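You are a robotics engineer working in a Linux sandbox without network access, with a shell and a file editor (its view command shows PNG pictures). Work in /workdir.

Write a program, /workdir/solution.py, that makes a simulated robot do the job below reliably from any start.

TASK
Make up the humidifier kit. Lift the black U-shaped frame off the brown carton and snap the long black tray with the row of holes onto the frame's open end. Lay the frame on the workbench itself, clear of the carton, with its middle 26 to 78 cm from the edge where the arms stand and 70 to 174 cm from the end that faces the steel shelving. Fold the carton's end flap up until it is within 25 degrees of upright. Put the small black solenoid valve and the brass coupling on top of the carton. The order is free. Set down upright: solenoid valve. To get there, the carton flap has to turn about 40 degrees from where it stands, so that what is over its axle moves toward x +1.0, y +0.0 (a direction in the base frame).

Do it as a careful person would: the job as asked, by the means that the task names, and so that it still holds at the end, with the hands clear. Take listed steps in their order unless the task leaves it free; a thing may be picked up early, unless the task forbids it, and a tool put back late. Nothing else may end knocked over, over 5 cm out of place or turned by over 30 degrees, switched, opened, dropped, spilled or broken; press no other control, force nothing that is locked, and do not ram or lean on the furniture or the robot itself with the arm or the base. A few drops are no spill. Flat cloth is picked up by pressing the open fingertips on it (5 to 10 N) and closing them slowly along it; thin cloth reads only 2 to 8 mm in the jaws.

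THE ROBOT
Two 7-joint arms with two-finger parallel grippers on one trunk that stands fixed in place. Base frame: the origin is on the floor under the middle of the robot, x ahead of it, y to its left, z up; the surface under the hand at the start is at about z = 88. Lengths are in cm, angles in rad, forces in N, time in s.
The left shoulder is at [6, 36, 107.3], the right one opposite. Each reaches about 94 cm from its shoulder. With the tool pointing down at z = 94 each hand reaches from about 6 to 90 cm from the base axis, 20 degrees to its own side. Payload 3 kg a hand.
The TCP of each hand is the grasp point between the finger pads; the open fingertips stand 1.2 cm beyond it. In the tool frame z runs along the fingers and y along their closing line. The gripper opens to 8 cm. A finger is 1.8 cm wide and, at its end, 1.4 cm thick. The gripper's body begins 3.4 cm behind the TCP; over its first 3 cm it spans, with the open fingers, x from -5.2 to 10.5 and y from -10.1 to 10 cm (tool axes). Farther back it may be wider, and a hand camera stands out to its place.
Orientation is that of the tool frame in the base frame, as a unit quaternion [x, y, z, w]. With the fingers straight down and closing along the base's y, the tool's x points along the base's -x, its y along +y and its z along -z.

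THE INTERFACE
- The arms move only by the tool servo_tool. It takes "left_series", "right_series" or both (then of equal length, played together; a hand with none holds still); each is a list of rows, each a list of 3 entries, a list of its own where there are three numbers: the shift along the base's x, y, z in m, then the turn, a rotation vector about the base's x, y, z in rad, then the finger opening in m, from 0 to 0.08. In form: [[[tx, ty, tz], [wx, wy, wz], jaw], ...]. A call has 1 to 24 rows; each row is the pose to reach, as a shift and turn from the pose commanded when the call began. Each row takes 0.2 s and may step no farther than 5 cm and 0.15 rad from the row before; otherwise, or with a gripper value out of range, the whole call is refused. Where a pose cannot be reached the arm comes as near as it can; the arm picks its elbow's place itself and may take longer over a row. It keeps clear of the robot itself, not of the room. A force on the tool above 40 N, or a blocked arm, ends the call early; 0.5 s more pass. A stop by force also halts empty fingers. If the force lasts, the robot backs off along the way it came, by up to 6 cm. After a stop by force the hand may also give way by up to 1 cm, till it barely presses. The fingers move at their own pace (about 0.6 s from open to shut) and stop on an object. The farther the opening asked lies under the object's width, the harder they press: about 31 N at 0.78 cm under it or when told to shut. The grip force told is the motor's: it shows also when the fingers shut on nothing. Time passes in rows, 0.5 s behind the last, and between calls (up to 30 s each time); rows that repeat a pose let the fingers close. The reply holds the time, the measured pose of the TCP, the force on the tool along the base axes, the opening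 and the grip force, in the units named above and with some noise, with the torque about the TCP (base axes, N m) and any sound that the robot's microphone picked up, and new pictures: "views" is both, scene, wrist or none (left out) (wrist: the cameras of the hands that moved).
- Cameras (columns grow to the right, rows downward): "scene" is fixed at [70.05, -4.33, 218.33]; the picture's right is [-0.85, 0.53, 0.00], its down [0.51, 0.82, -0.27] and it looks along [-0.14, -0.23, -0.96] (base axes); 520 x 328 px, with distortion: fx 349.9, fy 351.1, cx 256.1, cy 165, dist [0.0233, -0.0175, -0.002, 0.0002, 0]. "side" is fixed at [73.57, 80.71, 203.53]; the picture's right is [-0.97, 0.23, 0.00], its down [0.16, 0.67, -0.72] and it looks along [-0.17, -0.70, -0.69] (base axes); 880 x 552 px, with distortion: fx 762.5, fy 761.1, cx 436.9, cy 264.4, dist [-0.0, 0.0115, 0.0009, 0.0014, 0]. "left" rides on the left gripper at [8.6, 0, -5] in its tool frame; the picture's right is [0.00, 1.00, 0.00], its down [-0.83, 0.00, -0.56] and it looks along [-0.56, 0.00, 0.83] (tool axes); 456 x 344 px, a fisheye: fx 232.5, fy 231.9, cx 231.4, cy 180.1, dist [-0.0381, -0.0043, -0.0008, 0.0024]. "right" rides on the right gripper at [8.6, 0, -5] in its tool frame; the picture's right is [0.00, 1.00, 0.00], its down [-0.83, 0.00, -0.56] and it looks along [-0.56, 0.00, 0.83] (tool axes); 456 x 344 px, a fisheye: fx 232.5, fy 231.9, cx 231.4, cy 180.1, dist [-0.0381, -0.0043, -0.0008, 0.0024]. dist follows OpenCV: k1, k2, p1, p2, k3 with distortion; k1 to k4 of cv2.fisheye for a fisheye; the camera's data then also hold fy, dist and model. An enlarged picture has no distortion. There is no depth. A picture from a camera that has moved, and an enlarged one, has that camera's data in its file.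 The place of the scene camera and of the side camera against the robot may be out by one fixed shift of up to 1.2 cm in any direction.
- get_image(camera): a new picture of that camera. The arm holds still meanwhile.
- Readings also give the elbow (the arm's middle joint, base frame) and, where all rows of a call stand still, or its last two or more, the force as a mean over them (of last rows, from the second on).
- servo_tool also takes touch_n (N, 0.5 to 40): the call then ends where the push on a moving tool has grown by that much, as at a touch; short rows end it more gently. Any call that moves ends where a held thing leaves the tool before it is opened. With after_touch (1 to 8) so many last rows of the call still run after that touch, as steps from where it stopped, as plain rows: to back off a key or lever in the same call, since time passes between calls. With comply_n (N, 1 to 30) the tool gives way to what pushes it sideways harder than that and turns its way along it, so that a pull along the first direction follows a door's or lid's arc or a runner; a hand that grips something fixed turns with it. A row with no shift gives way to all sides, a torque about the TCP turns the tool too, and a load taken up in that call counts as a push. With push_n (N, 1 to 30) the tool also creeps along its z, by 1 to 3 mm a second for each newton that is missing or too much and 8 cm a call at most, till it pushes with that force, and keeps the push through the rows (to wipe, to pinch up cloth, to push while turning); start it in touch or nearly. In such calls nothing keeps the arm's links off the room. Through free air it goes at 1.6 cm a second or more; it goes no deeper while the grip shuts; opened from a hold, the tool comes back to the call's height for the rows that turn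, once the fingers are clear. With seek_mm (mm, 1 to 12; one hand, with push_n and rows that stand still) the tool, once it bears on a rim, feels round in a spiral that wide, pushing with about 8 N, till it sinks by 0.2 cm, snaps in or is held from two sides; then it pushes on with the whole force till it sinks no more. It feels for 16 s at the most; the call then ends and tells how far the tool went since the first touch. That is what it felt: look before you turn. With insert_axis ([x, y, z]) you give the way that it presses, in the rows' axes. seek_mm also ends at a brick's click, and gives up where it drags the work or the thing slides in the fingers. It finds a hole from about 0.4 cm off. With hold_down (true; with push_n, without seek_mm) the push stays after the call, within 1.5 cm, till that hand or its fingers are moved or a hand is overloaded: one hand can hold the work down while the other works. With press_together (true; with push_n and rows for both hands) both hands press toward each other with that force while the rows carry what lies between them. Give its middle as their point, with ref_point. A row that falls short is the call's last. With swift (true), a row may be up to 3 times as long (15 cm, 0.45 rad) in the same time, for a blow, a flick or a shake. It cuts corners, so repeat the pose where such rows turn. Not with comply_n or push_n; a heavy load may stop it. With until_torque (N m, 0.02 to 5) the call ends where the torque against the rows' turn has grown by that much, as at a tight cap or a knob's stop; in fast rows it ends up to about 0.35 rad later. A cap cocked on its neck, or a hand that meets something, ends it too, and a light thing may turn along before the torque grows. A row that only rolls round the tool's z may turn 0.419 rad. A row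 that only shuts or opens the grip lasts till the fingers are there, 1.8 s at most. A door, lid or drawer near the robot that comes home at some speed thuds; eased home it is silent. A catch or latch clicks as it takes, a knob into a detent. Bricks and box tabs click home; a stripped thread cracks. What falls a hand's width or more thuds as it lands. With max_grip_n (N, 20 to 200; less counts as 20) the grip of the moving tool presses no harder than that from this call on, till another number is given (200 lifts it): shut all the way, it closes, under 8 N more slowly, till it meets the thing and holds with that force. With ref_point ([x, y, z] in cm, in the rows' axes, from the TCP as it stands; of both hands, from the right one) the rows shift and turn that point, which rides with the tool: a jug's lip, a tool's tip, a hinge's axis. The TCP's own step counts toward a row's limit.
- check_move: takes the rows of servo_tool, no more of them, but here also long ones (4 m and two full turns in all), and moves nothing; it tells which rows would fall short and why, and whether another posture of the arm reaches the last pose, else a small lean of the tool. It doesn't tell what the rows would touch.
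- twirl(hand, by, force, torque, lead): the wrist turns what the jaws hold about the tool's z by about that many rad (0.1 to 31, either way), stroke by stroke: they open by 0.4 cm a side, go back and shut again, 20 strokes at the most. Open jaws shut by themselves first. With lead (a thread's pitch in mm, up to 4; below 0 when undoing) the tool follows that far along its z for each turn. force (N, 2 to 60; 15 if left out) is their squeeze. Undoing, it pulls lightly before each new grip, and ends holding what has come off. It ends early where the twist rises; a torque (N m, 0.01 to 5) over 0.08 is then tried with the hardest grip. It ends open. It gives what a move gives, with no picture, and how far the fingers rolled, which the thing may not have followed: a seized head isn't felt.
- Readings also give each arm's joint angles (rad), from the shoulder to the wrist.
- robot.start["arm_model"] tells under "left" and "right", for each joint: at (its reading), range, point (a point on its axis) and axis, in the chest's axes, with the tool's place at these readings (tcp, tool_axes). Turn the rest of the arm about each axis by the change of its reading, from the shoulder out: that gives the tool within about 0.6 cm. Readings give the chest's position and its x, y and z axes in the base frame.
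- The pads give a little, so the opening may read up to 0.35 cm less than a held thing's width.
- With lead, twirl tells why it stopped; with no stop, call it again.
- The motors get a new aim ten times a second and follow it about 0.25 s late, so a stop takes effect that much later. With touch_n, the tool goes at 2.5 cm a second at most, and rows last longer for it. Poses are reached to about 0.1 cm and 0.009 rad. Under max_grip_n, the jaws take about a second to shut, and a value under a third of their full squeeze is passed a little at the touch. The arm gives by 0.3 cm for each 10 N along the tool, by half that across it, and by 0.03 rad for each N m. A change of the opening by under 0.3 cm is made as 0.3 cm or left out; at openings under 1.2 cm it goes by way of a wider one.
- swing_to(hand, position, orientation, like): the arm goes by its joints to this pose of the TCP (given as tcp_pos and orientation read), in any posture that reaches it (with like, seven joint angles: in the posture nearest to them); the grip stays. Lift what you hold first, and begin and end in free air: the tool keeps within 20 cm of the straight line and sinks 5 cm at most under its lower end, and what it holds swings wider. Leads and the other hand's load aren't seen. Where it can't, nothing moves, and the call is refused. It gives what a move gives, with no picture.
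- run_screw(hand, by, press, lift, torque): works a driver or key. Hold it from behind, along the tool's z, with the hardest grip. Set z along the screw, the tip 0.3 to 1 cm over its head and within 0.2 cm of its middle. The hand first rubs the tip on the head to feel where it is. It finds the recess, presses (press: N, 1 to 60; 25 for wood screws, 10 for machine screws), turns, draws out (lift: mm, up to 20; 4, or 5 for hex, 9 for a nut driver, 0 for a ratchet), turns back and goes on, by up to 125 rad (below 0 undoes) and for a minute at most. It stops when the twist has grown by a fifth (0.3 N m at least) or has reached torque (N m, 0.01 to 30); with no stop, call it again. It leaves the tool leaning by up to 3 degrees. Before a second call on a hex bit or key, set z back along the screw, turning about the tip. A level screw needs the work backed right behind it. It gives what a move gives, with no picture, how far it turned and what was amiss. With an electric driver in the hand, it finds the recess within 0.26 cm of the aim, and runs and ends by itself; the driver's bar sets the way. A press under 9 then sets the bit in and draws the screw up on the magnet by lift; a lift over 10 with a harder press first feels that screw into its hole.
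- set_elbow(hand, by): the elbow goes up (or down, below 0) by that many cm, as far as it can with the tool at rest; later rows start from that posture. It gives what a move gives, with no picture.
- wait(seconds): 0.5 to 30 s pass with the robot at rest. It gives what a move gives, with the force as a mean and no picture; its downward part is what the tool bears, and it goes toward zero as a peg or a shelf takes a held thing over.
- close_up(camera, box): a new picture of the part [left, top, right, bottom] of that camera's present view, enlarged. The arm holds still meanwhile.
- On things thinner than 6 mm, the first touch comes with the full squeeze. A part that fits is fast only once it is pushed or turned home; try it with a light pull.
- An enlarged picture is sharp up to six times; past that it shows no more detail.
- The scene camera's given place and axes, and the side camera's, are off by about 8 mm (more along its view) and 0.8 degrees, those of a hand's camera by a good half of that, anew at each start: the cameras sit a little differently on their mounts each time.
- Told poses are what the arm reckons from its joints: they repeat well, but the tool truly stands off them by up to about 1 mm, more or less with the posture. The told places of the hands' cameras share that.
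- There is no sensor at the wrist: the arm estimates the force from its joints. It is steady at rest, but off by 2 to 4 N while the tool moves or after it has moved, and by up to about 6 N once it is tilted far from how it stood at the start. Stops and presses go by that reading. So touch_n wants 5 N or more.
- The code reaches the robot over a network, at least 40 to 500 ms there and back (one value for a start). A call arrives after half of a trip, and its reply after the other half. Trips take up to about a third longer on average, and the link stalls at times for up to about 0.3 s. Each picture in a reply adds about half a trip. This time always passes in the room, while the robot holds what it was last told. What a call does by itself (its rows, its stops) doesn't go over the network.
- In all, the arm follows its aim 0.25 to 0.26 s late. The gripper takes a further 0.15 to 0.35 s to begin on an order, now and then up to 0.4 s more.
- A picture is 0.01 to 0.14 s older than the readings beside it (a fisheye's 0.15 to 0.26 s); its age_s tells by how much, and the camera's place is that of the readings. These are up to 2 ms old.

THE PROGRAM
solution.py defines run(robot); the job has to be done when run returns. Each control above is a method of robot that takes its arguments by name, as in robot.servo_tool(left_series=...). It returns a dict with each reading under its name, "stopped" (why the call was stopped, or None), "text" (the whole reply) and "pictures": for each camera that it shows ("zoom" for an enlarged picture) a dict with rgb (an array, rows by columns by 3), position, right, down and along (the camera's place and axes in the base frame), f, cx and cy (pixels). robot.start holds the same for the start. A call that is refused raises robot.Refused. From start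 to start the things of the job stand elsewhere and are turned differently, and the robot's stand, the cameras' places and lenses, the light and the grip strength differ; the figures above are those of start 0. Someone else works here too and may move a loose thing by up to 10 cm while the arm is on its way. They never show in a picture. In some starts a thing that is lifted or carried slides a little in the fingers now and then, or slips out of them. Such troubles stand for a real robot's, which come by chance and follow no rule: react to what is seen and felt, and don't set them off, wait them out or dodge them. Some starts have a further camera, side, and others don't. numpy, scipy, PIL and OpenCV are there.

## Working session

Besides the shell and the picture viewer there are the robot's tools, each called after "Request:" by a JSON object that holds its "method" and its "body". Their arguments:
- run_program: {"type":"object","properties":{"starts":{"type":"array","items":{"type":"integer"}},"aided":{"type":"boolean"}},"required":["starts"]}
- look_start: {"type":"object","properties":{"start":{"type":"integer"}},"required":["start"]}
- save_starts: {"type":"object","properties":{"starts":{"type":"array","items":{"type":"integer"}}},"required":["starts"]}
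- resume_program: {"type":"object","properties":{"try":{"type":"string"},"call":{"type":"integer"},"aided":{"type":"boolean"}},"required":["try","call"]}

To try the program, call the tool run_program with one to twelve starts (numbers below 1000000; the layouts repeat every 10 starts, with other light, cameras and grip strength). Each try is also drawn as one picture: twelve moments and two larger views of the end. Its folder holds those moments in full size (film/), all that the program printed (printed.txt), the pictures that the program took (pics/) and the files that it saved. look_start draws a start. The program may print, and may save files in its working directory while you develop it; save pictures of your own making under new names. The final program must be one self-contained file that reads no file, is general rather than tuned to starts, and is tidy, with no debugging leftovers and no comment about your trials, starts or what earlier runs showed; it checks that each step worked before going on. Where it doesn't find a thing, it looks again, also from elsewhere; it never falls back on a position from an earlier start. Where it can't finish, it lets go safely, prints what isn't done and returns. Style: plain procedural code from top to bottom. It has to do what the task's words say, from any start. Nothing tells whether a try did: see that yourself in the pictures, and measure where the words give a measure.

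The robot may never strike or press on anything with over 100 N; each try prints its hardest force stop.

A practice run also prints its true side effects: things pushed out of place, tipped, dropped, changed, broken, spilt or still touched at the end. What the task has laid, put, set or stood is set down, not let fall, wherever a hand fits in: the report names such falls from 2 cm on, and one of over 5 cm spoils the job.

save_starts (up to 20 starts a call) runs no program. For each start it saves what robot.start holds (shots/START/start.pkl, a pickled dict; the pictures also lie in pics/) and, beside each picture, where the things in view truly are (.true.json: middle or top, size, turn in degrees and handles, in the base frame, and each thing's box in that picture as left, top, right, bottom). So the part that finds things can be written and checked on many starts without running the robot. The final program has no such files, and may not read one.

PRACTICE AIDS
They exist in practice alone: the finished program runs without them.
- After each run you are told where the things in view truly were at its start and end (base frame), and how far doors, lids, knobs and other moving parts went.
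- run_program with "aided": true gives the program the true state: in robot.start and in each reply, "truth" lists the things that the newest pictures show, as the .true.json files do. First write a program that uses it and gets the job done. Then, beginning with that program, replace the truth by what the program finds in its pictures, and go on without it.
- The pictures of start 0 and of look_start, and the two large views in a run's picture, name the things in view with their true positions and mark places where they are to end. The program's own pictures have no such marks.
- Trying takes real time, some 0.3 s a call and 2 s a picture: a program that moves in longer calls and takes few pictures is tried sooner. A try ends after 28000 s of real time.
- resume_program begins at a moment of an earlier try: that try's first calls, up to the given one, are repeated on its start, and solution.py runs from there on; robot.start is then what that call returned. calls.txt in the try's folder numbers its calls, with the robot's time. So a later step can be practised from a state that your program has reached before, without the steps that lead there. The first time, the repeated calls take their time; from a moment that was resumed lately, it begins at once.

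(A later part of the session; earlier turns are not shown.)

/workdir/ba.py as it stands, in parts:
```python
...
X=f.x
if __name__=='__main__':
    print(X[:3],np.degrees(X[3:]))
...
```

Request:
{"method": "run_program", "body": {"starts": [0,11,12,13,14,15], "aided": true}}

```text
start 0: the program ran to its end; ended at 181 s after 81 calls; force stops 1, the hardest at 40 N; side effects: solenoid tipped; picture: runs/011_start0/film.png
truly, at the start (base frame, cm): new pad frame middle [53.0, -4.8, 95.8], turned 180.0 degrees; grey workbench top [82.0, -35.0, 88.0], turned -90.0 degrees; carton flap middle [31.1, -2.0, 89.7], turned to 45.0 degrees (shut 0.0, open 170.0); brass coupling middle [67.0, -82.8, 89.4], turned 117.0 degrees; water panel carton middle [50.1, -2.0, 90.5], turned 0.0 degrees; solenoid valve middle [78.6, -31.0, 90.9], turned 80.0 degrees; clean distribution tray middle [55.0, -35.0, 90.5], turned 0.0 degrees; tuck tongue middle [30.1, -2.0, 91.9], turned to -0.0 degrees (shut 0.0, open 95.0)
truly, at the end (base frame, cm): new pad frame middle [83.4, 2.4, 91.2], turned 180.0 degrees; grey workbench top [82.0, -35.0, 88.0], turned -90.0 degrees; carton flap middle [32.5, -1.9, 90.3], turned to 18.5 degrees (shut 0.0, open 170.0); brass coupling middle [66.6, -83.1, 89.4], turned 124.0 degrees; water panel carton middle [50.7, -2.0, 90.5], turned 0.0 degrees; solenoid valve middle [79.7, -21.5, 89.7], turned 100.0 degrees; tuck tongue middle [32.6, -1.9, 92.7], turned to 0.4 degrees (shut 0.0, open 95.0); ink pad middle [65.4, 48.5, 88.6], turned -90.0 degrees
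truly, parts that move: carton flap turns from 0 (shut) to 170 (open) degrees: 45 at the start, 18.4 to 45 on the way, 18.5 at the end; tuck tongue turns from 0 (shut) to 95 (open) degrees: -0 at the start, -0 to 0.4 on the way, 0.4 at the end; spray bottle trigger turns from 0 (shut) to 20 (open) degrees: -0 at the start, -0 to -0 on the way, -0 at the end; ink pad lid turns from 0 (shut) to 180 (open) degrees: 180 at the start, 180 to 180 on the way, 180 at the end; parcel scale tare button slides from 0 (shut) to 2 (open) mm: -0 at the start, -0 to -0 on the way, -0 at the end; power switch turns from 0 (shut) to 70 (open) degrees: 0 at the start, 0 to 0 on the way, 0 at the end; water valve lever turns from 0 (shut) to 90 (open) degrees: 0 at the start, 0 to 0 on the way, 0 at the end; blower switch turns from 0 (shut) to 70 (open) degrees: 0 at the start, 0 to 0 on the way, 0 at the end
1 -21.74       101.76244186] [ 53.87 -22.31 101.71]
off right [ 53.75662791 -21.44       101.76244186] [ 53.86 -22.14 101.66]
off right [ 53.75662791 -21.14       101.76244186] [ 53.86 -21.99 101.7 ]
snap True 3.799999999999999 (15.5, -16.4) -18.5
off left [ 85.1   20.   102.25] [ 83.25  19.63 102.31]
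off left [85.1 20.  94.8] [83.23 19.71 94.84]
off left [85.1 20.  93.4] [83.31 19.62 93.57]
laid t=111.2 | l [83.31, 19.62, 93.57] F[-1.2, 0.3, 0.3] T[-0.04, -0.15, 0.22] w3.04 g30.9 | r [45.04, -50.0, 119.99] F[0.5, -1.6, 1.4] T[0.03, 0.08, 0.12] w8.0 g0.1
      new pad frame {'centre': [83.3, 2.4, 91.3], 'yaw': 180.0, 'tilt': 89, 'foot_top_z': [88.2, 94.4]}
      clean distribution tray {'centre': [83.3, -15.1, 91.5], 'yaw': 0.0, 'tilt': 89, 'foot_top_z': [87.9, 95.1]}
off left [85.1 20.  93.4] [83.31 19.61 93.47]
off left [ 85.1  20.  103.3] [ 83.03  19.68 103.35]
off left [ 68.2     5.    118.372] [ 66.32   4.6  118.47]
off left [ 40.  40. 122.] [ 38.13  39.62 122.06]
off right [ 78.6 -31.   92.2] [ 78.78 -30.98  94.35]
STOPPED stopped in row 1 (right hand): the force on the tool passed its limit at 40 N (the reading
solenoid valve 0.25 0.0
in hand [ 25.76 -15.39 -11.31] {'name': 'solenoid valve', 'centre': [79.7, -21.5, 89.7], 'size': [6.8, 4.0, 5.9], 'yaw': 100.0, 'tilt': 70, 'foot_top_z': [86.8, 92.5]}
{'name': 'solenoid valve', 'centre': [79.7, -21.5, 89.7], 'size': [6.8, 4.0, 5.9], 'yaw': 100.0, 'tilt': 70, 'foot_top_z': [86.8, 92.5]}
off right [ 67.33801334 -83.05932827 101.2287908 ] [ 66.13 -77.35 101.71]
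off right [ 66.64359739 -82.9815962   97.6288    ] [ 65.44 -77.22  98.15]
off right [ 67.  -82.8  96.6] [ 65.77 -77.04  97.14]
off right [ 67.  -82.8  89.6] [ 65.85 -77.08  90.08]
off right [ 67.  -82.8  89.6] [ 65.84 -77.07  90.09]
brass coupling 0.0 16.7
off right [ 67.  -82.8  98.6] [ 65.8  -77.03  99.13]
off right [45.1 -6.  98.6] [43.91 -0.23 99.09]
in hand [ 22.69 -82.87  -9.69] {'name': 'brass coupling', 'centre': [66.6, -83.1, 89.4], 'size': [5.2, 3.1, 2.7], 'yaw': 124.0, 'tilt': 0, 'foot_top_z': [88.0, 90.7]}
off right [45.1  -6.   94.65] [43.92 -0.24 95.13]
off right [45.1  -6.   94.65] [43.92 -0.25 95.13]
off right [ 45.1  -6.  103.6] [ 43.9   -0.26 104.11]
off right [ 44.86734968  -6.         108.31721717] [ 43.71  -0.31 108.88]
{'name': 'brass coupling', 'centre': [66.6, -83.1, 89.4], 'size': [5.2, 3.1, 2.7], 'yaw': 124.0, 'tilt': 0, 'foot_top_z': [88.0, 90.7]}
off right [ 47.13105172  -2.         122.19448286] [ 45.94   3.72 122.7 ]

start 11: the program ran to its end; ended at 136 s after 64 calls; force stops 0; side effects: solenoid tipped; picture: runs/011_start11/film.png
truly, at the start (base frame, cm): new pad frame middle [48.0, -4.8, 95.8], turned 180.0 degrees; grey workbench top [77.0, -35.0, 88.0], turned -90.0 degrees; carton flap middle [26.1, -2.0, 89.7], turned to 45.0 degrees (shut 0.0, open 170.0); brass coupling middle [68.6, -58.8, 89.4], turned -162.0 degrees; water panel carton middle [45.1, -2.0, 90.5], turned 0.0 degrees; solenoid valve middle [74.4, -32.7, 90.9], turned -81.0 degrees; tuck tongue middle [25.1, -2.0, 91.9], turned to -0.0 degrees (shut 0.0, open 95.0); clean distribution tray middle [50.0, -35.0, 90.5], turned 0.0 degrees
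truly, at the end (base frame, cm): new pad frame middle [80.2, 2.9, 91.2], turned -180.0 degrees; grey workbench top [77.0, -35.0, 88.0], turned -90.0 degrees; carton flap middle [27.5, -2.0, 90.3], turned to 18.5 degrees (shut 0.0, open 170.0); brass coupling middle [68.6, -58.8, 89.4], turned -162.0 degrees; water panel carton middle [45.7, -2.0, 90.5], turned 0.0 degrees; solenoid valve middle [87.6, -22.6, 89.7], turned -84.0 degrees; clean distribution tray middle [80.2, -14.6, 91.5], turned 0.0 degrees; ink pad middle [60.4, 48.5, 88.6], turned -90.0 degrees; tuck tongue middle [27.6, -2.0, 92.7], turned to 0.3 degrees (shut 0.0, open 95.0); rubber stamp middle [64.0, 60.0, 91.9], turned -86.0 degrees; ink pad lid middle [67.8, 48.5, 88.2], turned to 180.0 degrees (shut 0.0, open 180.0)
truly, parts that move: carton flap turns from 0 (shut) to 170 (open) degrees: 45 at the start, 18.5 to 45 on the way, 18.5 at the end; tuck tongue turns from 0 (shut) to 95 (open) degrees: -0 at the start, -0 to 0.3 on the way, 0.3 at the end; spray bottle trigger turns from 0 (shut) to 20 (open) degrees: -0 at the start, -0 to -0 on the way, -0 at the end; ink pad lid turns from 0 (shut) to 180 (open) degrees: 180 at the start, 180 to 180 on the way, 180 at the end; parcel scale tare button slides from 0 (shut) to 2 (open) mm: -0 at the start, -0 to -0 on the way, -0 at the end
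flap 18.5 [0.6 0.  0. ]
in hand [-0.12  0.4   0.02] {'name': 'clean distribution tray', 'centre': [48.4, -31.2, 101.8], 'size': [26.4, 7.1, 5.0], 'yaw': 0.0, 'tilt': 90, 'foot_top_z': [98.2, 105.3]} {'name': 'new pad frame', 'centre': [48.5, -4.7, 101.8], 'size': [27.2, 5.7, 39.6], 'yaw': -180.0, 'tilt': 90, 'foot_top_z': [98.9, 104.7]}
off right [ 48.62      -21.7       101.6994186] [ 48.66 -22.28 101.64]
off right [ 48.62      -21.4       101.6994186] [ 48.68 -22.13 101.67]
snap True 3.499999999999999 (12.6, -13.2) -15.1
laid t=108.6 | l [80.11, 20.05, 93.5] F[1.3, 0.0, -1.3] T[-0.14, 0.15, -0.03] w3.05 g31.2 | r [45.04, -49.97, 120.05] F[0.9, -0.2, -0.4] T[0.12, 0.1, 0.08] w7.99 g0.1
      new pad frame {'centre': [80.2, 2.9, 91.3], 'yaw': -180.0, 'tilt': 89, 'foot_top_z': [88.2, 94.4]}
      clean distribution tray {'centre': [80.2, -14.6, 91.5], 'yaw': 0.0, 'tilt': 89, 'foot_top_z': [87.9, 95.1]}
solenoid valve 3.21 24.6
STOPPED stopped in row 6 (right hand): the held thing left the tool; the commanded pose is now the
solenoid valve lost t=135.6 | l [40.02, 39.98, 122.01] F[0.16, -0.05, 0.05] T[0.02, 0.0, 0.06] w6.05 g0.0 | r [63.48, -21.14, 101.24] F[0.12, 0.17, -0.05] T[0.03, -0.02, 0.0] w0.0 g0.0
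      solenoid valve {'centre': [87.6, -22.6, 89.7], 'yaw': -84.0, 'tilt': 70, 'foot_top_z': [86.8, 92.5]}

start 12: the program ran to its end; ended at 176 s after 79 calls; force stops 0; side effects: none; picture: runs/011_start12/film.png
truly, at the start (base frame, cm): new pad frame middle [48.0, -4.8, 95.8], turned 180.0 degrees; grey workbench top [77.0, -35.0, 88.0], turned -90.0 degrees; carton flap middle [26.1, -2.0, 89.7], turned to 45.0 degrees (shut 0.0, open 170.0); brass coupling middle [36.0, -64.9, 89.4], turned -34.0 degrees; water panel carton middle [45.1, -2.0, 90.5], turned 0.0 degrees; solenoid valve middle [54.9, -47.7, 90.9], turned -19.0 degrees; clean distribution tray middle [50.0, -35.0, 90.5], turned 0.0 degrees; tuck tongue middle [25.1, -2.0, 91.9], turned to -0.0 degrees (shut 0.0, open 95.0)
truly, at the end (base frame, cm): new pad frame middle [80.1, 2.8, 91.2], turned 180.0 degrees; grey workbench top [77.0, -35.0, 88.0], turned -90.0 degrees; carton flap middle [27.6, -2.0, 90.3], turned to 18.5 degrees (shut 0.0, open 170.0); brass coupling middle [40.2, -5.9, 94.4], turned 90.0 degrees; water panel carton middle [45.7, -2.0, 90.5], turned 0.0 degrees; solenoid valve middle [49.1, -5.9, 95.9], turned -90.0 degrees; tuck tongue middle [27.7, -2.0, 92.7], turned to 0.1 degrees (shut 0.0, open 95.0); ink pad middle [60.4, 48.5, 88.6], turned -90.0 degrees; rubber stamp middle [64.0, 60.0, 91.9], turned -86.0 degrees; ink pad lid middle [67.8, 48.5, 88.2], turned to 180.0 degrees (shut 0.0, open 180.0)
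truly, parts that move: carton flap turns from 0 (shut) to 170 (open) degrees: 45 at the start, 18.5 to 45 on the way, 18.5 at the end; tuck tongue turns from 0 (shut) to 95 (open) degrees: -0 at the start, -0 to 0.1 on the way, 0.1 at the end; spray bottle trigger turns from 0 (shut) to 20 (open) degrees: -0 at the start, -0 to -0 on the way, -0 at the end; ink pad lid turns from 0 (shut) to 180 (open) degrees: 180 at the start, 180 to 180 on the way, 180 at the end; parcel scale tare button slides from 0 (shut) to 2 (open) mm: -0 at the start, -0 to -0 on the way, -0 at the end; water valve lever turns from 0 (shut) to 90 (open) degrees: 0 at the start, 0 to 0 on the way, 0 at the end
flap 18.5 [0.6 0.  0. ]
in hand [-0.03  0.44 -0.04] {'name': 'clean distribution tray', 'centre': [48.6, -31.2, 101.8], 'size': [26.4, 7.1, 5.0], 'yaw': 0.0, 'tilt': 90, 'foot_top_z': [98.3, 105.4]} {'name': 'new pad frame', 'centre': [48.6, -4.7, 101.8], 'size': [27.2, 5.7, 39.6], 'yaw': 180.0, 'tilt': 90, 'foot_top_z': [98.9, 104.8]}
off right [ 48.60697674 -21.74       101.7594186 ] [ 48.7  -22.33 101.75]
off right [ 48.60697674 -21.44       101.7594186 ] [ 48.72 -22.17 101.71]
snap True 3.499999999999999 (11.9, -13.4) -16.7
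laid t=109.6 | l [80.12, 19.97, 93.44] F[1.5, -1.4, -1.5] T[-0.14, 0.24, -0.02] w3.01 g38.7 | r [45.03, -50.0, 119.96] F[-1.2, 1.2, -0.5] T[-0.08, -0.2, 0.08] w8.0 g0.0
      new pad frame {'centre': [80.1, 2.8, 91.3], 'yaw': 180.0, 'tilt': 89, 'foot_top_z': [88.1, 94.4]}
      clean distribution tray {'centre': [80.1, -14.8, 91.5], 'yaw': 0.0, 'tilt': 89, 'foot_top_z': [87.9, 95.1]}
solenoid valve 3.19 23.4
in hand [-0.08  0.06 -1.25] {'name': 'solenoid valve', 'centre': [49.0, -5.9, 99.9], 'size': [6.8, 4.0, 5.9], 'yaw': -90.0, 'tilt': 0, 'foot_top_z': [96.9, 102.9]}
{'name': 'solenoid valve', 'centre': [49.1, -5.9, 95.9], 'size': [6.8, 4.0, 5.9], 'yaw': -90.0, 'tilt': 0, 'foot_top_z': [93.0, 98.9]}
brass coupling 5.21 23.5
in hand [ 0.09  0.02 -0.29] {'name': 'brass coupling', 'centre': [40.2, -5.9, 98.3], 'size': [5.2, 3.1, 2.7], 'yaw': 90.0, 'tilt': 0, 'foot_top_z': [97.0, 99.7]}
{'name': 'brass coupling', 'centre': [40.2, -5.9, 94.4], 'size': [5.2, 3.1, 2.7], 'yaw': 90.0, 'tilt': 0, 'foot_top_z': [93.0, 95.7]}

start 13: the program ran to its end; ended at 94 s after 37 calls; force stops 0; side effects: water tray tipped; pad frame is still touched; water tray is still touched; picture: runs/011_start13/film.png
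truly, at the start (base frame, cm): new pad frame middle [48.0, -4.8, 95.8], turned 180.0 degrees; grey workbench top [77.0, -35.0, 88.0], turned -90.0 degrees; carton flap middle [26.1, -2.0, 89.7], turned to 45.0 degrees (shut 0.0, open 170.0); brass coupling middle [67.1, -66.9, 89.4], turned -112.0 degrees; water panel carton middle [45.1, -2.0, 90.5], turned 0.0 degrees; solenoid valve middle [73.9, -29.3, 90.9], turned 8.0 degrees; clean distribution tray middle [50.0, -35.0, 90.5], turned 0.0 degrees; tuck tongue middle [25.1, -2.0, 91.9], turned to -0.0 degrees (shut 0.0, open 95.0)
truly, at the end (base frame, cm): new pad frame middle [48.5, -4.4, 100.9], turned -180.0 degrees; grey workbench top [77.0, -35.0, 88.0], turned -90.0 degrees; carton flap middle [27.5, -2.0, 90.3], turned to 18.5 degrees (shut 0.0, open 170.0); brass coupling middle [67.1, -66.9, 89.4], turned -112.0 degrees; water panel carton middle [45.6, -2.0, 90.5], turned 0.0 degrees; solenoid valve middle [73.9, -29.3, 90.9], turned 8.0 degrees; clean distribution tray middle [48.6, -23.9, 99.7], turned 0.0 degrees; tuck tongue middle [27.6, -2.0, 92.7], turned to 0.3 degrees (shut 0.0, open 95.0); ink pad middle [60.4, 48.5, 88.6], turned -90.0 degrees; ink pad lid middle [67.8, 48.5, 88.2], turned to 180.0 degrees (shut 0.0, open 180.0)
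truly, parts that move: carton flap turns from 0 (shut) to 170 (open) degrees: 45 at the start, 18.5 to 45 on the way, 18.5 at the end; tuck tongue turns from 0 (shut) to 95 (open) degrees: -0 at the start, -0 to 0.3 on the way, 0.3 at the end; spray bottle trigger turns from 0 (shut) to 20 (open) degrees: -0 at the start, -0 to -0 on the way, -0 at the end; ink pad lid turns from 0 (shut) to 180 (open) degrees: 180 at the start, 180 to 180 on the way, 180 at the end; parcel scale tare button slides from 0 (shut) to 2 (open) mm: -0 at the start, -0 to -0 on the way, -0 at the end
flap 18.5 [0.5 0.  0. ]
in hand [-0.03  0.49  0.03] {'name': 'clean distribution tray', 'centre': [48.5, -31.1, 101.8], 'size': [26.4, 7.1, 5.0], 'yaw': 0.0, 'tilt': 90, 'foot_top_z': [98.2, 105.4]} {'name': 'new pad frame', 'centre': [48.5, -4.7, 100.9], 'size': [27.2, 5.7, 39.6], 'yaw': -180.0, 'tilt': 91, 'foot_top_z': [97.6, 104.1]}
BLOCKED 1.0

start 14: the program crashed; ended at 0 s after 1 calls; force stops 0; side effects: none; picture: runs/011_start14/film.png
truly, at the start (base frame, cm): new pad frame middle [53.0, -4.8, 95.8], turned 180.0 degrees; grey workbench top [82.0, -35.0, 88.0], turned -90.0 degrees; carton flap middle [31.1, -2.0, 89.7], turned to 45.0 degrees (shut 0.0, open 170.0); brass coupling middle [32.8, -55.9, 89.4], turned 144.0 degrees; water panel carton middle [50.1, -2.0, 90.5], turned 0.0 degrees; solenoid valve middle [79.4, -55.6, 90.9], turned -49.0 degrees; clean distribution tray middle [55.0, -35.0, 90.5], turned 0.0 degrees; tuck tongue middle [30.1, -2.0, 91.9], turned to -0.0 degrees (shut 0.0, open 95.0)
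truly, at the end (base frame, cm): new pad frame middle [53.0, -4.8, 95.8], turned 180.0 degrees; grey workbench top [82.0, -35.0, 88.0], turned -90.0 degrees; carton flap middle [31.1, -2.0, 89.7], turned to 45.0 degrees (shut 0.0, open 170.0); brass coupling middle [32.8, -55.9, 89.4], turned 144.0 degrees; water panel carton middle [50.1, -2.0, 90.5], turned 0.0 degrees; solenoid valve middle [79.4, -55.6, 90.9], turned -49.0 degrees; clean distribution tray middle [55.0, -35.0, 90.5], turned 0.0 degrees; tuck tongue middle [30.1, -2.0, 91.9], turned to -0.0 degrees (shut 0.0, open 95.0)
truly, parts that move: carton flap turns from 0 (shut) to 170 (open) degrees: 45 at the start, 45 to 45 on the way, 45 at the end; tuck tongue turns from 0 (shut) to 95 (open) degrees: -0 at the start, -0 to -0 on the way, -0 at the end
Traceback (most recent call last):
  File "solution.py", line 99, in run
    try: job(robot)
         ~~~^^^^^^^
  File "solution.py", line 103, in job
    go(robot,'right',pose('right')[0]*[1,1,0]+[0,0,122]); go(robot,'left',pose('left')[0]*[1,1,0]+[0,0,122])
    ~~^^^^^^^^^^^^^^^^^^^^^^^^^^^^^^^^^^^^^^^^^^^^^^^^^^
  File "solution.py", line 32, in go
    r=note(robot.servo_tool(**{h+'_series':rows},**k))
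           ~~~~~~~~~~~~~~~~^^^^^^^^^^^^^^^^^^^^^^^^^^
Refused: 0.0801 is not a number from 0 to 0.08

start 15: the program ran to its end; ended at 85 s after 32 calls; force stops 1, the hardest at 40 N; side effects: water tray tipped; pad frame is still touched; water tray is still touched; picture: runs/011_start15/film.png
truly, at the start (base frame, cm): new pad frame middle [48.0, 5.2, 95.8], turned 180.0 degrees; grey workbench top [77.0, -25.0, 88.0], turned -90.0 degrees; carton flap middle [26.1, 8.0, 89.7], turned to 45.0 degrees (shut 0.0, open 170.0); brass coupling middle [41.2, -72.7, 89.4], turned -113.0 degrees; water panel carton middle [45.1, 8.0, 90.5], turned 0.0 degrees; solenoid valve middle [51.7, -34.1, 90.9], turned 6.0 degrees; clean distribution tray middle [50.0, -25.0, 90.5], turned 0.0 degrees; tuck tongue middle [25.1, 8.0, 91.9], turned to -0.0 degrees (shut 0.0, open 95.0)
truly, at the end (base frame, cm): new pad frame middle [48.5, 5.2, 102.0], turned 180.0 degrees; grey workbench top [77.0, -25.0, 88.0], turned -90.0 degrees; carton flap middle [27.5, 8.0, 90.3], turned to 18.5 degrees (shut 0.0, open 170.0); brass coupling middle [41.2, -72.7, 89.4], turned -113.0 degrees; water panel carton middle [45.7, 8.0, 90.5], turned 0.0 degrees; solenoid valve middle [52.0, -35.4, 90.9], turned 18.0 degrees; clean distribution tray middle [48.7, -21.2, 102.1], turned 0.0 degrees; tuck tongue middle [27.6, 8.0, 92.7], turned to 0.3 degrees (shut 0.0, open 95.0); ink pad middle [60.4, 58.5, 88.6], turned -90.0 degrees; ink pad lid middle [67.8, 58.5, 88.2], turned to 180.0 degrees (shut 0.0, open 180.0)
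truly, parts that move: carton flap turns from 0 (shut) to 170 (open) degrees: 45 at the start, 18.5 to 45 on the way, 18.5 at the end; tuck tongue turns from 0 (shut) to 95 (open) degrees: -0 at the start, -0 to 0.3 on the way, 0.3 at the end; ink pad lid turns from 0 (shut) to 180 (open) degrees: 180 at the start, 180 to 180 on the way, 180 at the end; power switch turns from 0 (shut) to 70 (open) degrees: 0 at the start, 0 to 0 on the way, 0 at the end
flap 18.5 [0.6 0.  0. ]
STOPPED stopped in row 16 (right hand): the force on the tool passed its limit at 40 N (the readin
tray lost t=85.1 | l [48.59, 22.43, 104.27] F[1.05, 0.53, -3.45] T[0.21, 0.02, 0.06] w3.01 g41.1 | r [48.64, -21.61, 102.12] F[-1.08, -1.09, -0.36] T[0.05, -0.07, -0.29] w4.5 g41.3
    > stops so far: 1, the hardest at 40 N
      new pad frame {'centre': [48.5, 5.2, 102.0], 'yaw': 180.0, 'tilt': 90, 'foot_top_z': [99.0, 105.0]}
      clean distribution tray {'centre': [48.7, -21.2, 102.1], 'yaw': 0.0, 'tilt': 89, 'foot_top_z': [98.5, 105.8]}
```

```bash
cd /workdir && ls && ls runs runs/011_start12 | head -80 && cat lib.py && cat build.sh
```

```text
ba.py
build.sh
e1.py
e2.py
e3.py
e4.py
e5.py
e6.py
e7.py
lib.py
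meas.py
mont.py
pics
runs
shots
solution.py
start0
tile.py
v
runs:
002_start0
003_start0
004_start0
005_start0
005_start1
005_start2
005_start3
006_start1
007_start1
008_start0
009_start3
010_start3
011_start0
011_start11
011_start12
011_start13
011_start14
011_start15

runs/011_start12:
calls.txt
data.pkl
film
film.png
pics
printed.txt
solution.py
import numpy as np, cv2, pickle
from scipy.spatial.transform import Rotation as Rot
S={}
def note(r):
    S['r']=r
    if r.get('stopped'): print('STOPPED',r['stopped'][:90])
    return r
def pose(h):
    r=S['r']; return np.array(r[h+'_tcp_pos'],float), Rot.from_quat(r[h+'_orientation'])
def init(robot):
    S['r']=robot.start
    S['cmd']={h:pose(h) for h in ('left','right')}
    S['jaw']={h:robot.start[h+'_width'] for h in ('left','right')}
def axes(z,x):
    z=np.array(z,float);z/=np.linalg.norm(z);x=np.array(x,float);x-=z*(x@z);x/=np.linalg.norm(x)
    return Rot.from_matrix(np.c_[x,np.cross(z,x),z])
def down(yaw):
    return Rot.from_euler('z',yaw,degrees=True)*Rot.from_quat([0,1,0,0])
def go(robot,h,p=None,R=None,jaw=None,step=4.0,astep=0.13,hold=1,**kw):
    p0,R0=S['cmd'][h]
    p=p0 if p is None else np.array(p,float); R=R0 if R is None else R
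    jaw=S['jaw'][h] if jaw is None else jaw
    d=p-p0; w=(R*R0.inv()).as_rotvec()
    n=max(1,int(np.ceil(max(np.linalg.norm(d)/step,np.linalg.norm(w)/astep))))
    fr=[(i+1)/n for i in range(n)]+[1.0]*hold
    done=0
    while fr:
        part,fr=fr[:24],fr[24:]
        rows=[[list(d*(f-done)/100),list(w*(f-done)),jaw/100] for f in part]
        k=dict(kw)
        if fr: k.pop('views',None)
        r=note(robot.servo_tool(**{h+'_series':rows},**k))
        done=part[-1]
        S['jaw'][h]=jaw
        if r['stopped']:
            S['cmd']={k:pose(k) for k in ('left','right')}; return r
    S['cmd'][h]=(p,R)
    e=np.linalg.norm(pose(h)[0]-p)
    if e>0.5: print('off',h,p,pose(h)[0])
    return r
def swing(robot,h,p,R,like=None):
    k={} if like is None else {'like':like}
    r=note(robot.swing_to(hand=h,position=[float(a) for a in p],orientation=[float(a) for a in R.as_quat()],**k))
    S['cmd'][h]=pose(h)
    return r
def truth(r):
    t=r['truth']
    return {o['name']:o for o in (t['things'] if isinstance(t,dict) else t)}
def proj(c,P):
    P=np.atleast_2d(np.array(P,float))-c['position']
    x,y,z=P@c['right'],P@c['down'],P@c['along']
    m=c.get('model')
    if m=='fisheye':
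        r=np.hypot(x,y)+1e-9;t=np.arctan2(r,z);k=c['dist']
        td=t*(1+k[0]*t**2+k[1]*t**4+k[2]*t**6+k[3]*t**8);u,v=x*td/r,y*td/r
    else:
        u,v=x/z,y/z
        if m=='radial':
            k1,k2,p1,p2,k3=c['dist'];r2=u*u+v*v;g=1+k1*r2+k2*r2*r2+k3*r2**3
            u,v=u*g+2*p1*u*v+p2*(r2+2*u*u),v*g+p1*(r2+2*v*v)+2*p2*u*v
    return np.c_[c['cx']+c['f']*u,c['cy']+c.get('fy',c['f'])*v]
def zoom(robot,cam,c,P,half):
    u,v=proj(c,P)[0]
    H,W=c['rgb'].shape[:2]
    hw,hh=half,half*0.75
    u=min(max(u,hw),W-hw);v=min(max(v,hh),H-hh)
    r=robot.close_up(camera=cam,box=[int(u-hw),int(v-hh),int(u+hw),int(v+hh)])
    return r['pictures']['zoom']
def camlook(target,dist,yaw,pitch):
    # camera looks at target; yaw = heading of view (deg), pitch below the horizontal
    a=Rot.from_euler('z',yaw,degrees=True)*Rot.from_euler('y',pitch-55.8,degrees=True)*Rot.from_quat([0,1,0,0])
    along=a.apply([-0.5625,0,0.8268])
    return np.array(target)-dist*along-a.apply([8.6,0,-5]),a
def rep(tag,r,names=('new pad frame','clean distribution tray')):
    s=f"{tag} t={r['time']}"
    for h in S.get('hands',('left','right')):
        s+=f" | {h[0]} {r[h+'_tcp_pos']} F{r.get(h+'_mean force',r[h+'_wrist_force'])} T{r[h+'_torque']} w{r[h+'_width']} g{r[h+'_grasp_force']}"
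    print(s)
    known=('time','left_','right_','chest','left joints','right joints')
    for l in r['text'].split('\n'):
        if not l.startswith(known): print('    >',l)
    if 'truth' in r and r.get('pictures'):
        T=truth(r)
        for n in names:
            if n in T: print('     ',n,{k:v for k,v in T[n].items() if k not in('name','size','moves','axis','shut_open')})
def RX(a): return Rot.from_euler('x',a,degrees=True)
#!/bin/bash
cat lib.py $1 > solution.py
```

```bash
cd /workdir && cat e7.py && cat tile.py && ls -la runs/011_*/data.pkl
```

```text
D=[]
def RZ(a): return Rot.from_euler('z',a,degrees=True)
def RY(a): return Rot.from_euler('y',a,degrees=True)
def keep(tag,r,h):
    D.append(dict(tag=tag,hand=h,pic=r['pictures'][h],truth=truth(r),tcp=pose(h)[0],quat=pose(h)[1].as_quat()))
    return truth(r)
def view(robot,tag,h,t,d,R):
    along=R.apply([-0.5625,0,0.8268])
    p=np.array(t,float)-d*along-R.apply([8.6,0,-5])
    r=go(robot,h,p,R,views='wrist',hold=3)
    return keep(tag,r,h)
def run(robot):
    try: job(robot)
    finally: pickle.dump(D,open('data.pkl','wb'))
def job(robot):
    init(robot)
    go(robot,'right',pose('right')[0]*[1,1,0]+[0,0,122]); go(robot,'left',pose('left')[0]*[1,1,0]+[0,0,122])
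    T=view(robot,'survey_l2','left',[70,50,88],50,RY(15)*down(0))
    T.update(view(robot,'survey_r','right',[58,-50,88],50,RY(22)*down(0)))
    T.update(view(robot,'survey_l','left',[62,5,88],50,RY(18)*down(0)))
    go(robot,'left',[40,40,122],down(0))
    pv=np.array(T['carton flap']['pivot']); ca=np.array(T['water panel carton']['centre'])
    view(robot,'carton','right',ca+[-8,0,2.5],32,RY(10)*down(0))
    go(robot,'right',pv+[-7,0,16],down(0),0,hold=1)
    go(robot,'right',pv+[-6,0,3.4],step=2)
    go(robot,'right',pv+[-1.9,0,3.4],step=0.4,hold=2)
    go(robot,'right',pv+[-5,0,3.4],step=1)
    go(robot,'right',pv+[-5,0,16],jaw=8)
    T.update(view(robot,'carton2','right',ca+[-8,0,2.5],32,RY(10)*down(0)))
    print('flap',T['carton flap']['now'],np.array(T['water panel carton']['centre'])-ca)
    tr=np.array(T['clean distribution tray']['centre'])
    T.update(view(robot,'tray90','right',tr,24,RZ(80)*RY(15)*down(0)))
    T.update(view(robot,'tray-90','right',tr,24,RZ(-80)*RY(15)*down(0)))
    T.update(view(robot,'tray0','right',tr,26,RY(25)*down(0)))
    fr=np.array(T['new pad frame']['centre'])
    T.update(view(robot,'frame','left',fr+[0,8,0],30,RY(25)*down(0)))
    fr=np.array(T['new pad frame']['centre'])
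    g=fr+[0,17.2,2.45]
    go(robot,'left',g+[0,0,8],down(0),6)
    go(robot,'left',g,step=2)
    keep('framegrip',go(robot,'left',jaw=0,hold=3,views='wrist'),'left')
    r=go(robot,'left',g+[0,0,6],step=1,hold=3,views='wrist');keep('framelift',r,'left')
    if r['stopped']: rep('frame lost',r); return
    e=fr+[0,-19.8,6]
    view(robot,'air0','right',e+[0,3,0],26,RY(25)*down(0))
    view(robot,'air35','right',e+[0,1,0],26,RX(35)*RY(25)*down(0))
    T.update(view(robot,'air65','right',e+[0,1,0],26,RX(65)*RY(25)*down(0)))
    T.update(view(robot,'tray0b','right',tr,26,RY(25)*down(0)))
    tr=np.array(T['clean distribution tray']['centre'])
    go(robot,'right',tr+[0,0,9],down(0),8)
    go(robot,'right',tr+[0,0,0.4],step=1.5)
    keep('traygrip',go(robot,'right',jaw=0,hold=3,views='wrist'),'right')
    r=go(robot,'right',[tr[0],e[1]-9,e[2]],step=2,hold=1)
    if not r['stopped']: r=go(robot,'right',e+[0,-7,0],RX(90)*down(0),hold=3,views='both')
    if r['stopped']: rep('tray lost',go(robot,'right',None,hold=5,views='both')); return
    keep('trayturn',r,'right')
    T=truth(r); f=np.array(T['new pad frame']['centre']); t=np.array(T['clean distribution tray']['centre'])
    print('in hand',t-pose('right')[0],T['clean distribution tray'],T['new pad frame'])
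    base=np.array(r['left_tcp_pos'])+[0,0,-2.4]
    e=f+(f-base)*19.8/17.2; e[1]=f[1]-19.8
    e+=np.array(r['right_tcp_pos'])-t
    L=pose('left')[0];ok=False
    for d in (-1.6,-1.2,-0.8,-0.4,0,1.0,1.8):
        r=go(robot,'right',e+[0,d,0],step=0.5,hold=1)
        if pose('left')[0][1]-L[1]>0.04:
            print('BLOCKED',d);return
    for d in np.arange(2.3,6,0.3):
        F=(r['left_wrist_force'][1],r['right_wrist_force'][1])
        r=go(robot,'right',e+[0,d,0],step=0.3,hold=1)
        if r['stopped'] or 'snap' in r['text']: break
    print('snap','snap' in r['text'],d,F,r['right_wrist_force'][1])
    go(robot,'right',e+[0,2.3,0],step=0.5,hold=1)
    go(robot,'right',jaw=8,hold=3)
    keep('snapped',go(robot,'right',e+[0,-10,0],step=2,views='wrist',hold=2),'right')
    view(robot,'joined','right',e+[0,3,0],26,RY(25)*down(0))
    go(robot,'right',[45,-50,120],down(0))
    G=np.array([ca[0]+35,ca[1]+22,88+5.3])
    r=go(robot,'left',[G[0],G[1],g[2]+4],step=2)
    if r['stopped']: rep('frame lost',go(robot,'right',None,hold=5,views='both')); return
    r=go(robot,'left',G+[0,0,1.5],step=2)
    r=go(robot,'left',G+[0,0,0.1],step=0.4,views='wrist');rep('laid',r)
    go(robot,'left',jaw=6,hold=3)
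    go(robot,'left',G+[0,0,10])
    T.update(view(robot,'laid','left',G+[-3,-15,-3],40,down(0)))
    go(robot,'left',[40,40,122],down(0))
    T.update(view(robot,'survey_r2','right',[58,-50,88],50,RY(22)*down(0)))
    for name,h,off in (('solenoid valve',4.2,[4,-4]),('brass coupling',1.6,[-5,-4])):
        c=np.array(T[name]['centre'])
        yaw=np.degrees(np.arctan2(c[1]+36,c[0]-6))
        T.update(view(robot,name,'right',c,20,RZ(yaw)*RY(15)*down(0)))
        c=np.array(T[name]['centre']); y=T[name]['yaw']+90
        y=(y-yaw+90)%180-90+yaw
        T.update(view(robot,name+'2','right',c,16,down(y)))
        c[2]=88+h
        go(robot,'right',c+[0,0,7],down(y),7.5)
        go(robot,'right',c,step=1.5)
        r=go(robot,'right',jaw=0,hold=3,max_grip_n=25,views='wrist');keep(name+' grip',r,'right')
        print(name,r['right_width'],r['right_grasp_force'])
        r=go(robot,'right',c+[0,0,9],step=2)
        P=np.r_[ca[:2]+off,93+h]
        if not r['stopped']: r=go(robot,'right',P+[0,0,4],down(0),step=3,views='wrist')
        if r['stopped']: rep(name+' lost',go(robot,'right',None,hold=5,views='both'),[name]); return
        print('in hand',np.array(keep(name+' held',r,'right')[name]['centre'])-pose('right')[0],truth(r)[name])
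        go(robot,'right',P+[0,0,0.05],step=0.7,hold=2)
        go(robot,'right',jaw=7,hold=3)
        go(robot,'right',P+[0,0,9],step=2)
        T.update(view(robot,name+' set','right',P,22,RY(15)*down(0)))
        print(T[name])
    view(robot,'final','right',ca+[0,0,2.5],38,RY(20)*down(0))
import cv2,numpy as np,sys
# tile.py out cols gamma files...
out,cols,g=sys.argv[1],int(sys.argv[2]),float(sys.argv[3])
ims=[cv2.imread(f) for f in sys.argv[4:]]
H=max(i.shape[0] for i in ims);W=max(i.shape[1] for i in ims)
o=[]
for f,i in zip(sys.argv[4:],ims):
    t=np.zeros((H,W,3),np.uint8);t[:i.shape[0],:i.shape[1]]=(255*(i/255.)**g).astype(np.uint8)
    cv2.putText(t,f.split('/')[-1][:-4],(3,14),0,0.5,(0,255,255),1);o.append(t)
while len(o)%cols:o.append(o[0]*0)
cv2.imwrite(out,np.vstack([np.hstack(o[i:i+cols]) for i in range(0,len(o),cols)]))
-rw-r--r-- 1 agent agent 15127381 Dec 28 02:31 runs/011_start0/data.pkl
-rw-r--r-- 1 agent agent 11349271 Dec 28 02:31 runs/011_start11/data.pkl
-rw-r--r-- 1 agent agent 15132884 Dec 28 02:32 runs/011_start12/data.pkl
-rw-r--r-- 1 agent agent  8040006 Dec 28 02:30 runs/011_start13/data.pkl
-rw-r--r-- 1 agent agent        5 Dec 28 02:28 runs/011_start14/data.pkl
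-rw-r--r-- 1 agent agent  7563095 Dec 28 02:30 runs/011_start15/data.pkl
```

```bash
cd /workdir && cat > ds.py <<'E'
import pickle,cv2,numpy as np,sys
def load(run): return pickle.load(open(f'runs/{run}/data.pkl','rb'))
def mont(ims,tags,cols,out='v/t.png',g=1.0):
    H=max(i.shape[0] for i in ims);W=max(i.shape[1] for i in ims);o=[]
    for i,tg in zip(ims,tags):
        if i.ndim==2: i=np.dstack([i]*3)
        t=np.zeros((H,W,3),np.uint8);t[:i.shape[0],:i.shape[1]]=(255*(i[...,::-1]/255.)**g).astype(np.uint8)
        cv2.putText(t,str(tg),(3,14),0,0.5,(0,255,255),1);o.append(t)
    while len(o)%cols:o.append(o[0]*0)
    cv2.imwrite(out,np.vstack([np.hstack(o[i:i+cols]) for i in range(0,len(o),cols)]))
if __name__=='__main__':
    D=load(sys.argv[1]); a,b=int(sys.argv[2]),int(sys.argv[3])
    mont([d['pic']['rgb'] for d in D[a:b]],[d['tag'] for d in D[a:b]],4)
E
python ds.py 011_start12 0 16; cat runs/011_start14/printed.txt | tail -5; cat runs/011_start0/printed.txt | tail
```

```text
           ~~~~~~~~~~~~^^
Refused: 0.0801 is not a number from 0 to 0.08
brass coupling 0.0 16.7
off right [ 67.  -82.8  98.6] [ 65.8  -77.03  99.13]
off right [45.1 -6.  98.6] [43.91 -0.23 99.09]
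in hand [ 22.69 -82.87  -9.69] {'name': 'brass coupling', 'centre': [66.6, -83.1, 89.4], 'size': [5.2, 3.1, 2.7], 'yaw': 124.0, 'tilt': 0, 'foot_top_z': [88.0, 90.7]}
off right [45.1  -6.   94.65] [43.92 -0.24 95.13]
off right [45.1  -6.   94.65] [43.92 -0.25 95.13]
off right [ 45.1  -6.  103.6] [ 43.9   -0.26 104.11]
off right [ 44.86734968  -6.         108.31721717] [ 43.71  -0.31 108.88]
{'name': 'brass coupling', 'centre': [66.6, -83.1, 89.4], 'size': [5.2, 3.1, 2.7], 'yaw': 124.0, 'tilt': 0, 'foot_top_z': [88.0, 90.7]}
off right [ 47.13105172  -2.         122.19448286] [ 45.94   3.72 122.7 ]
```

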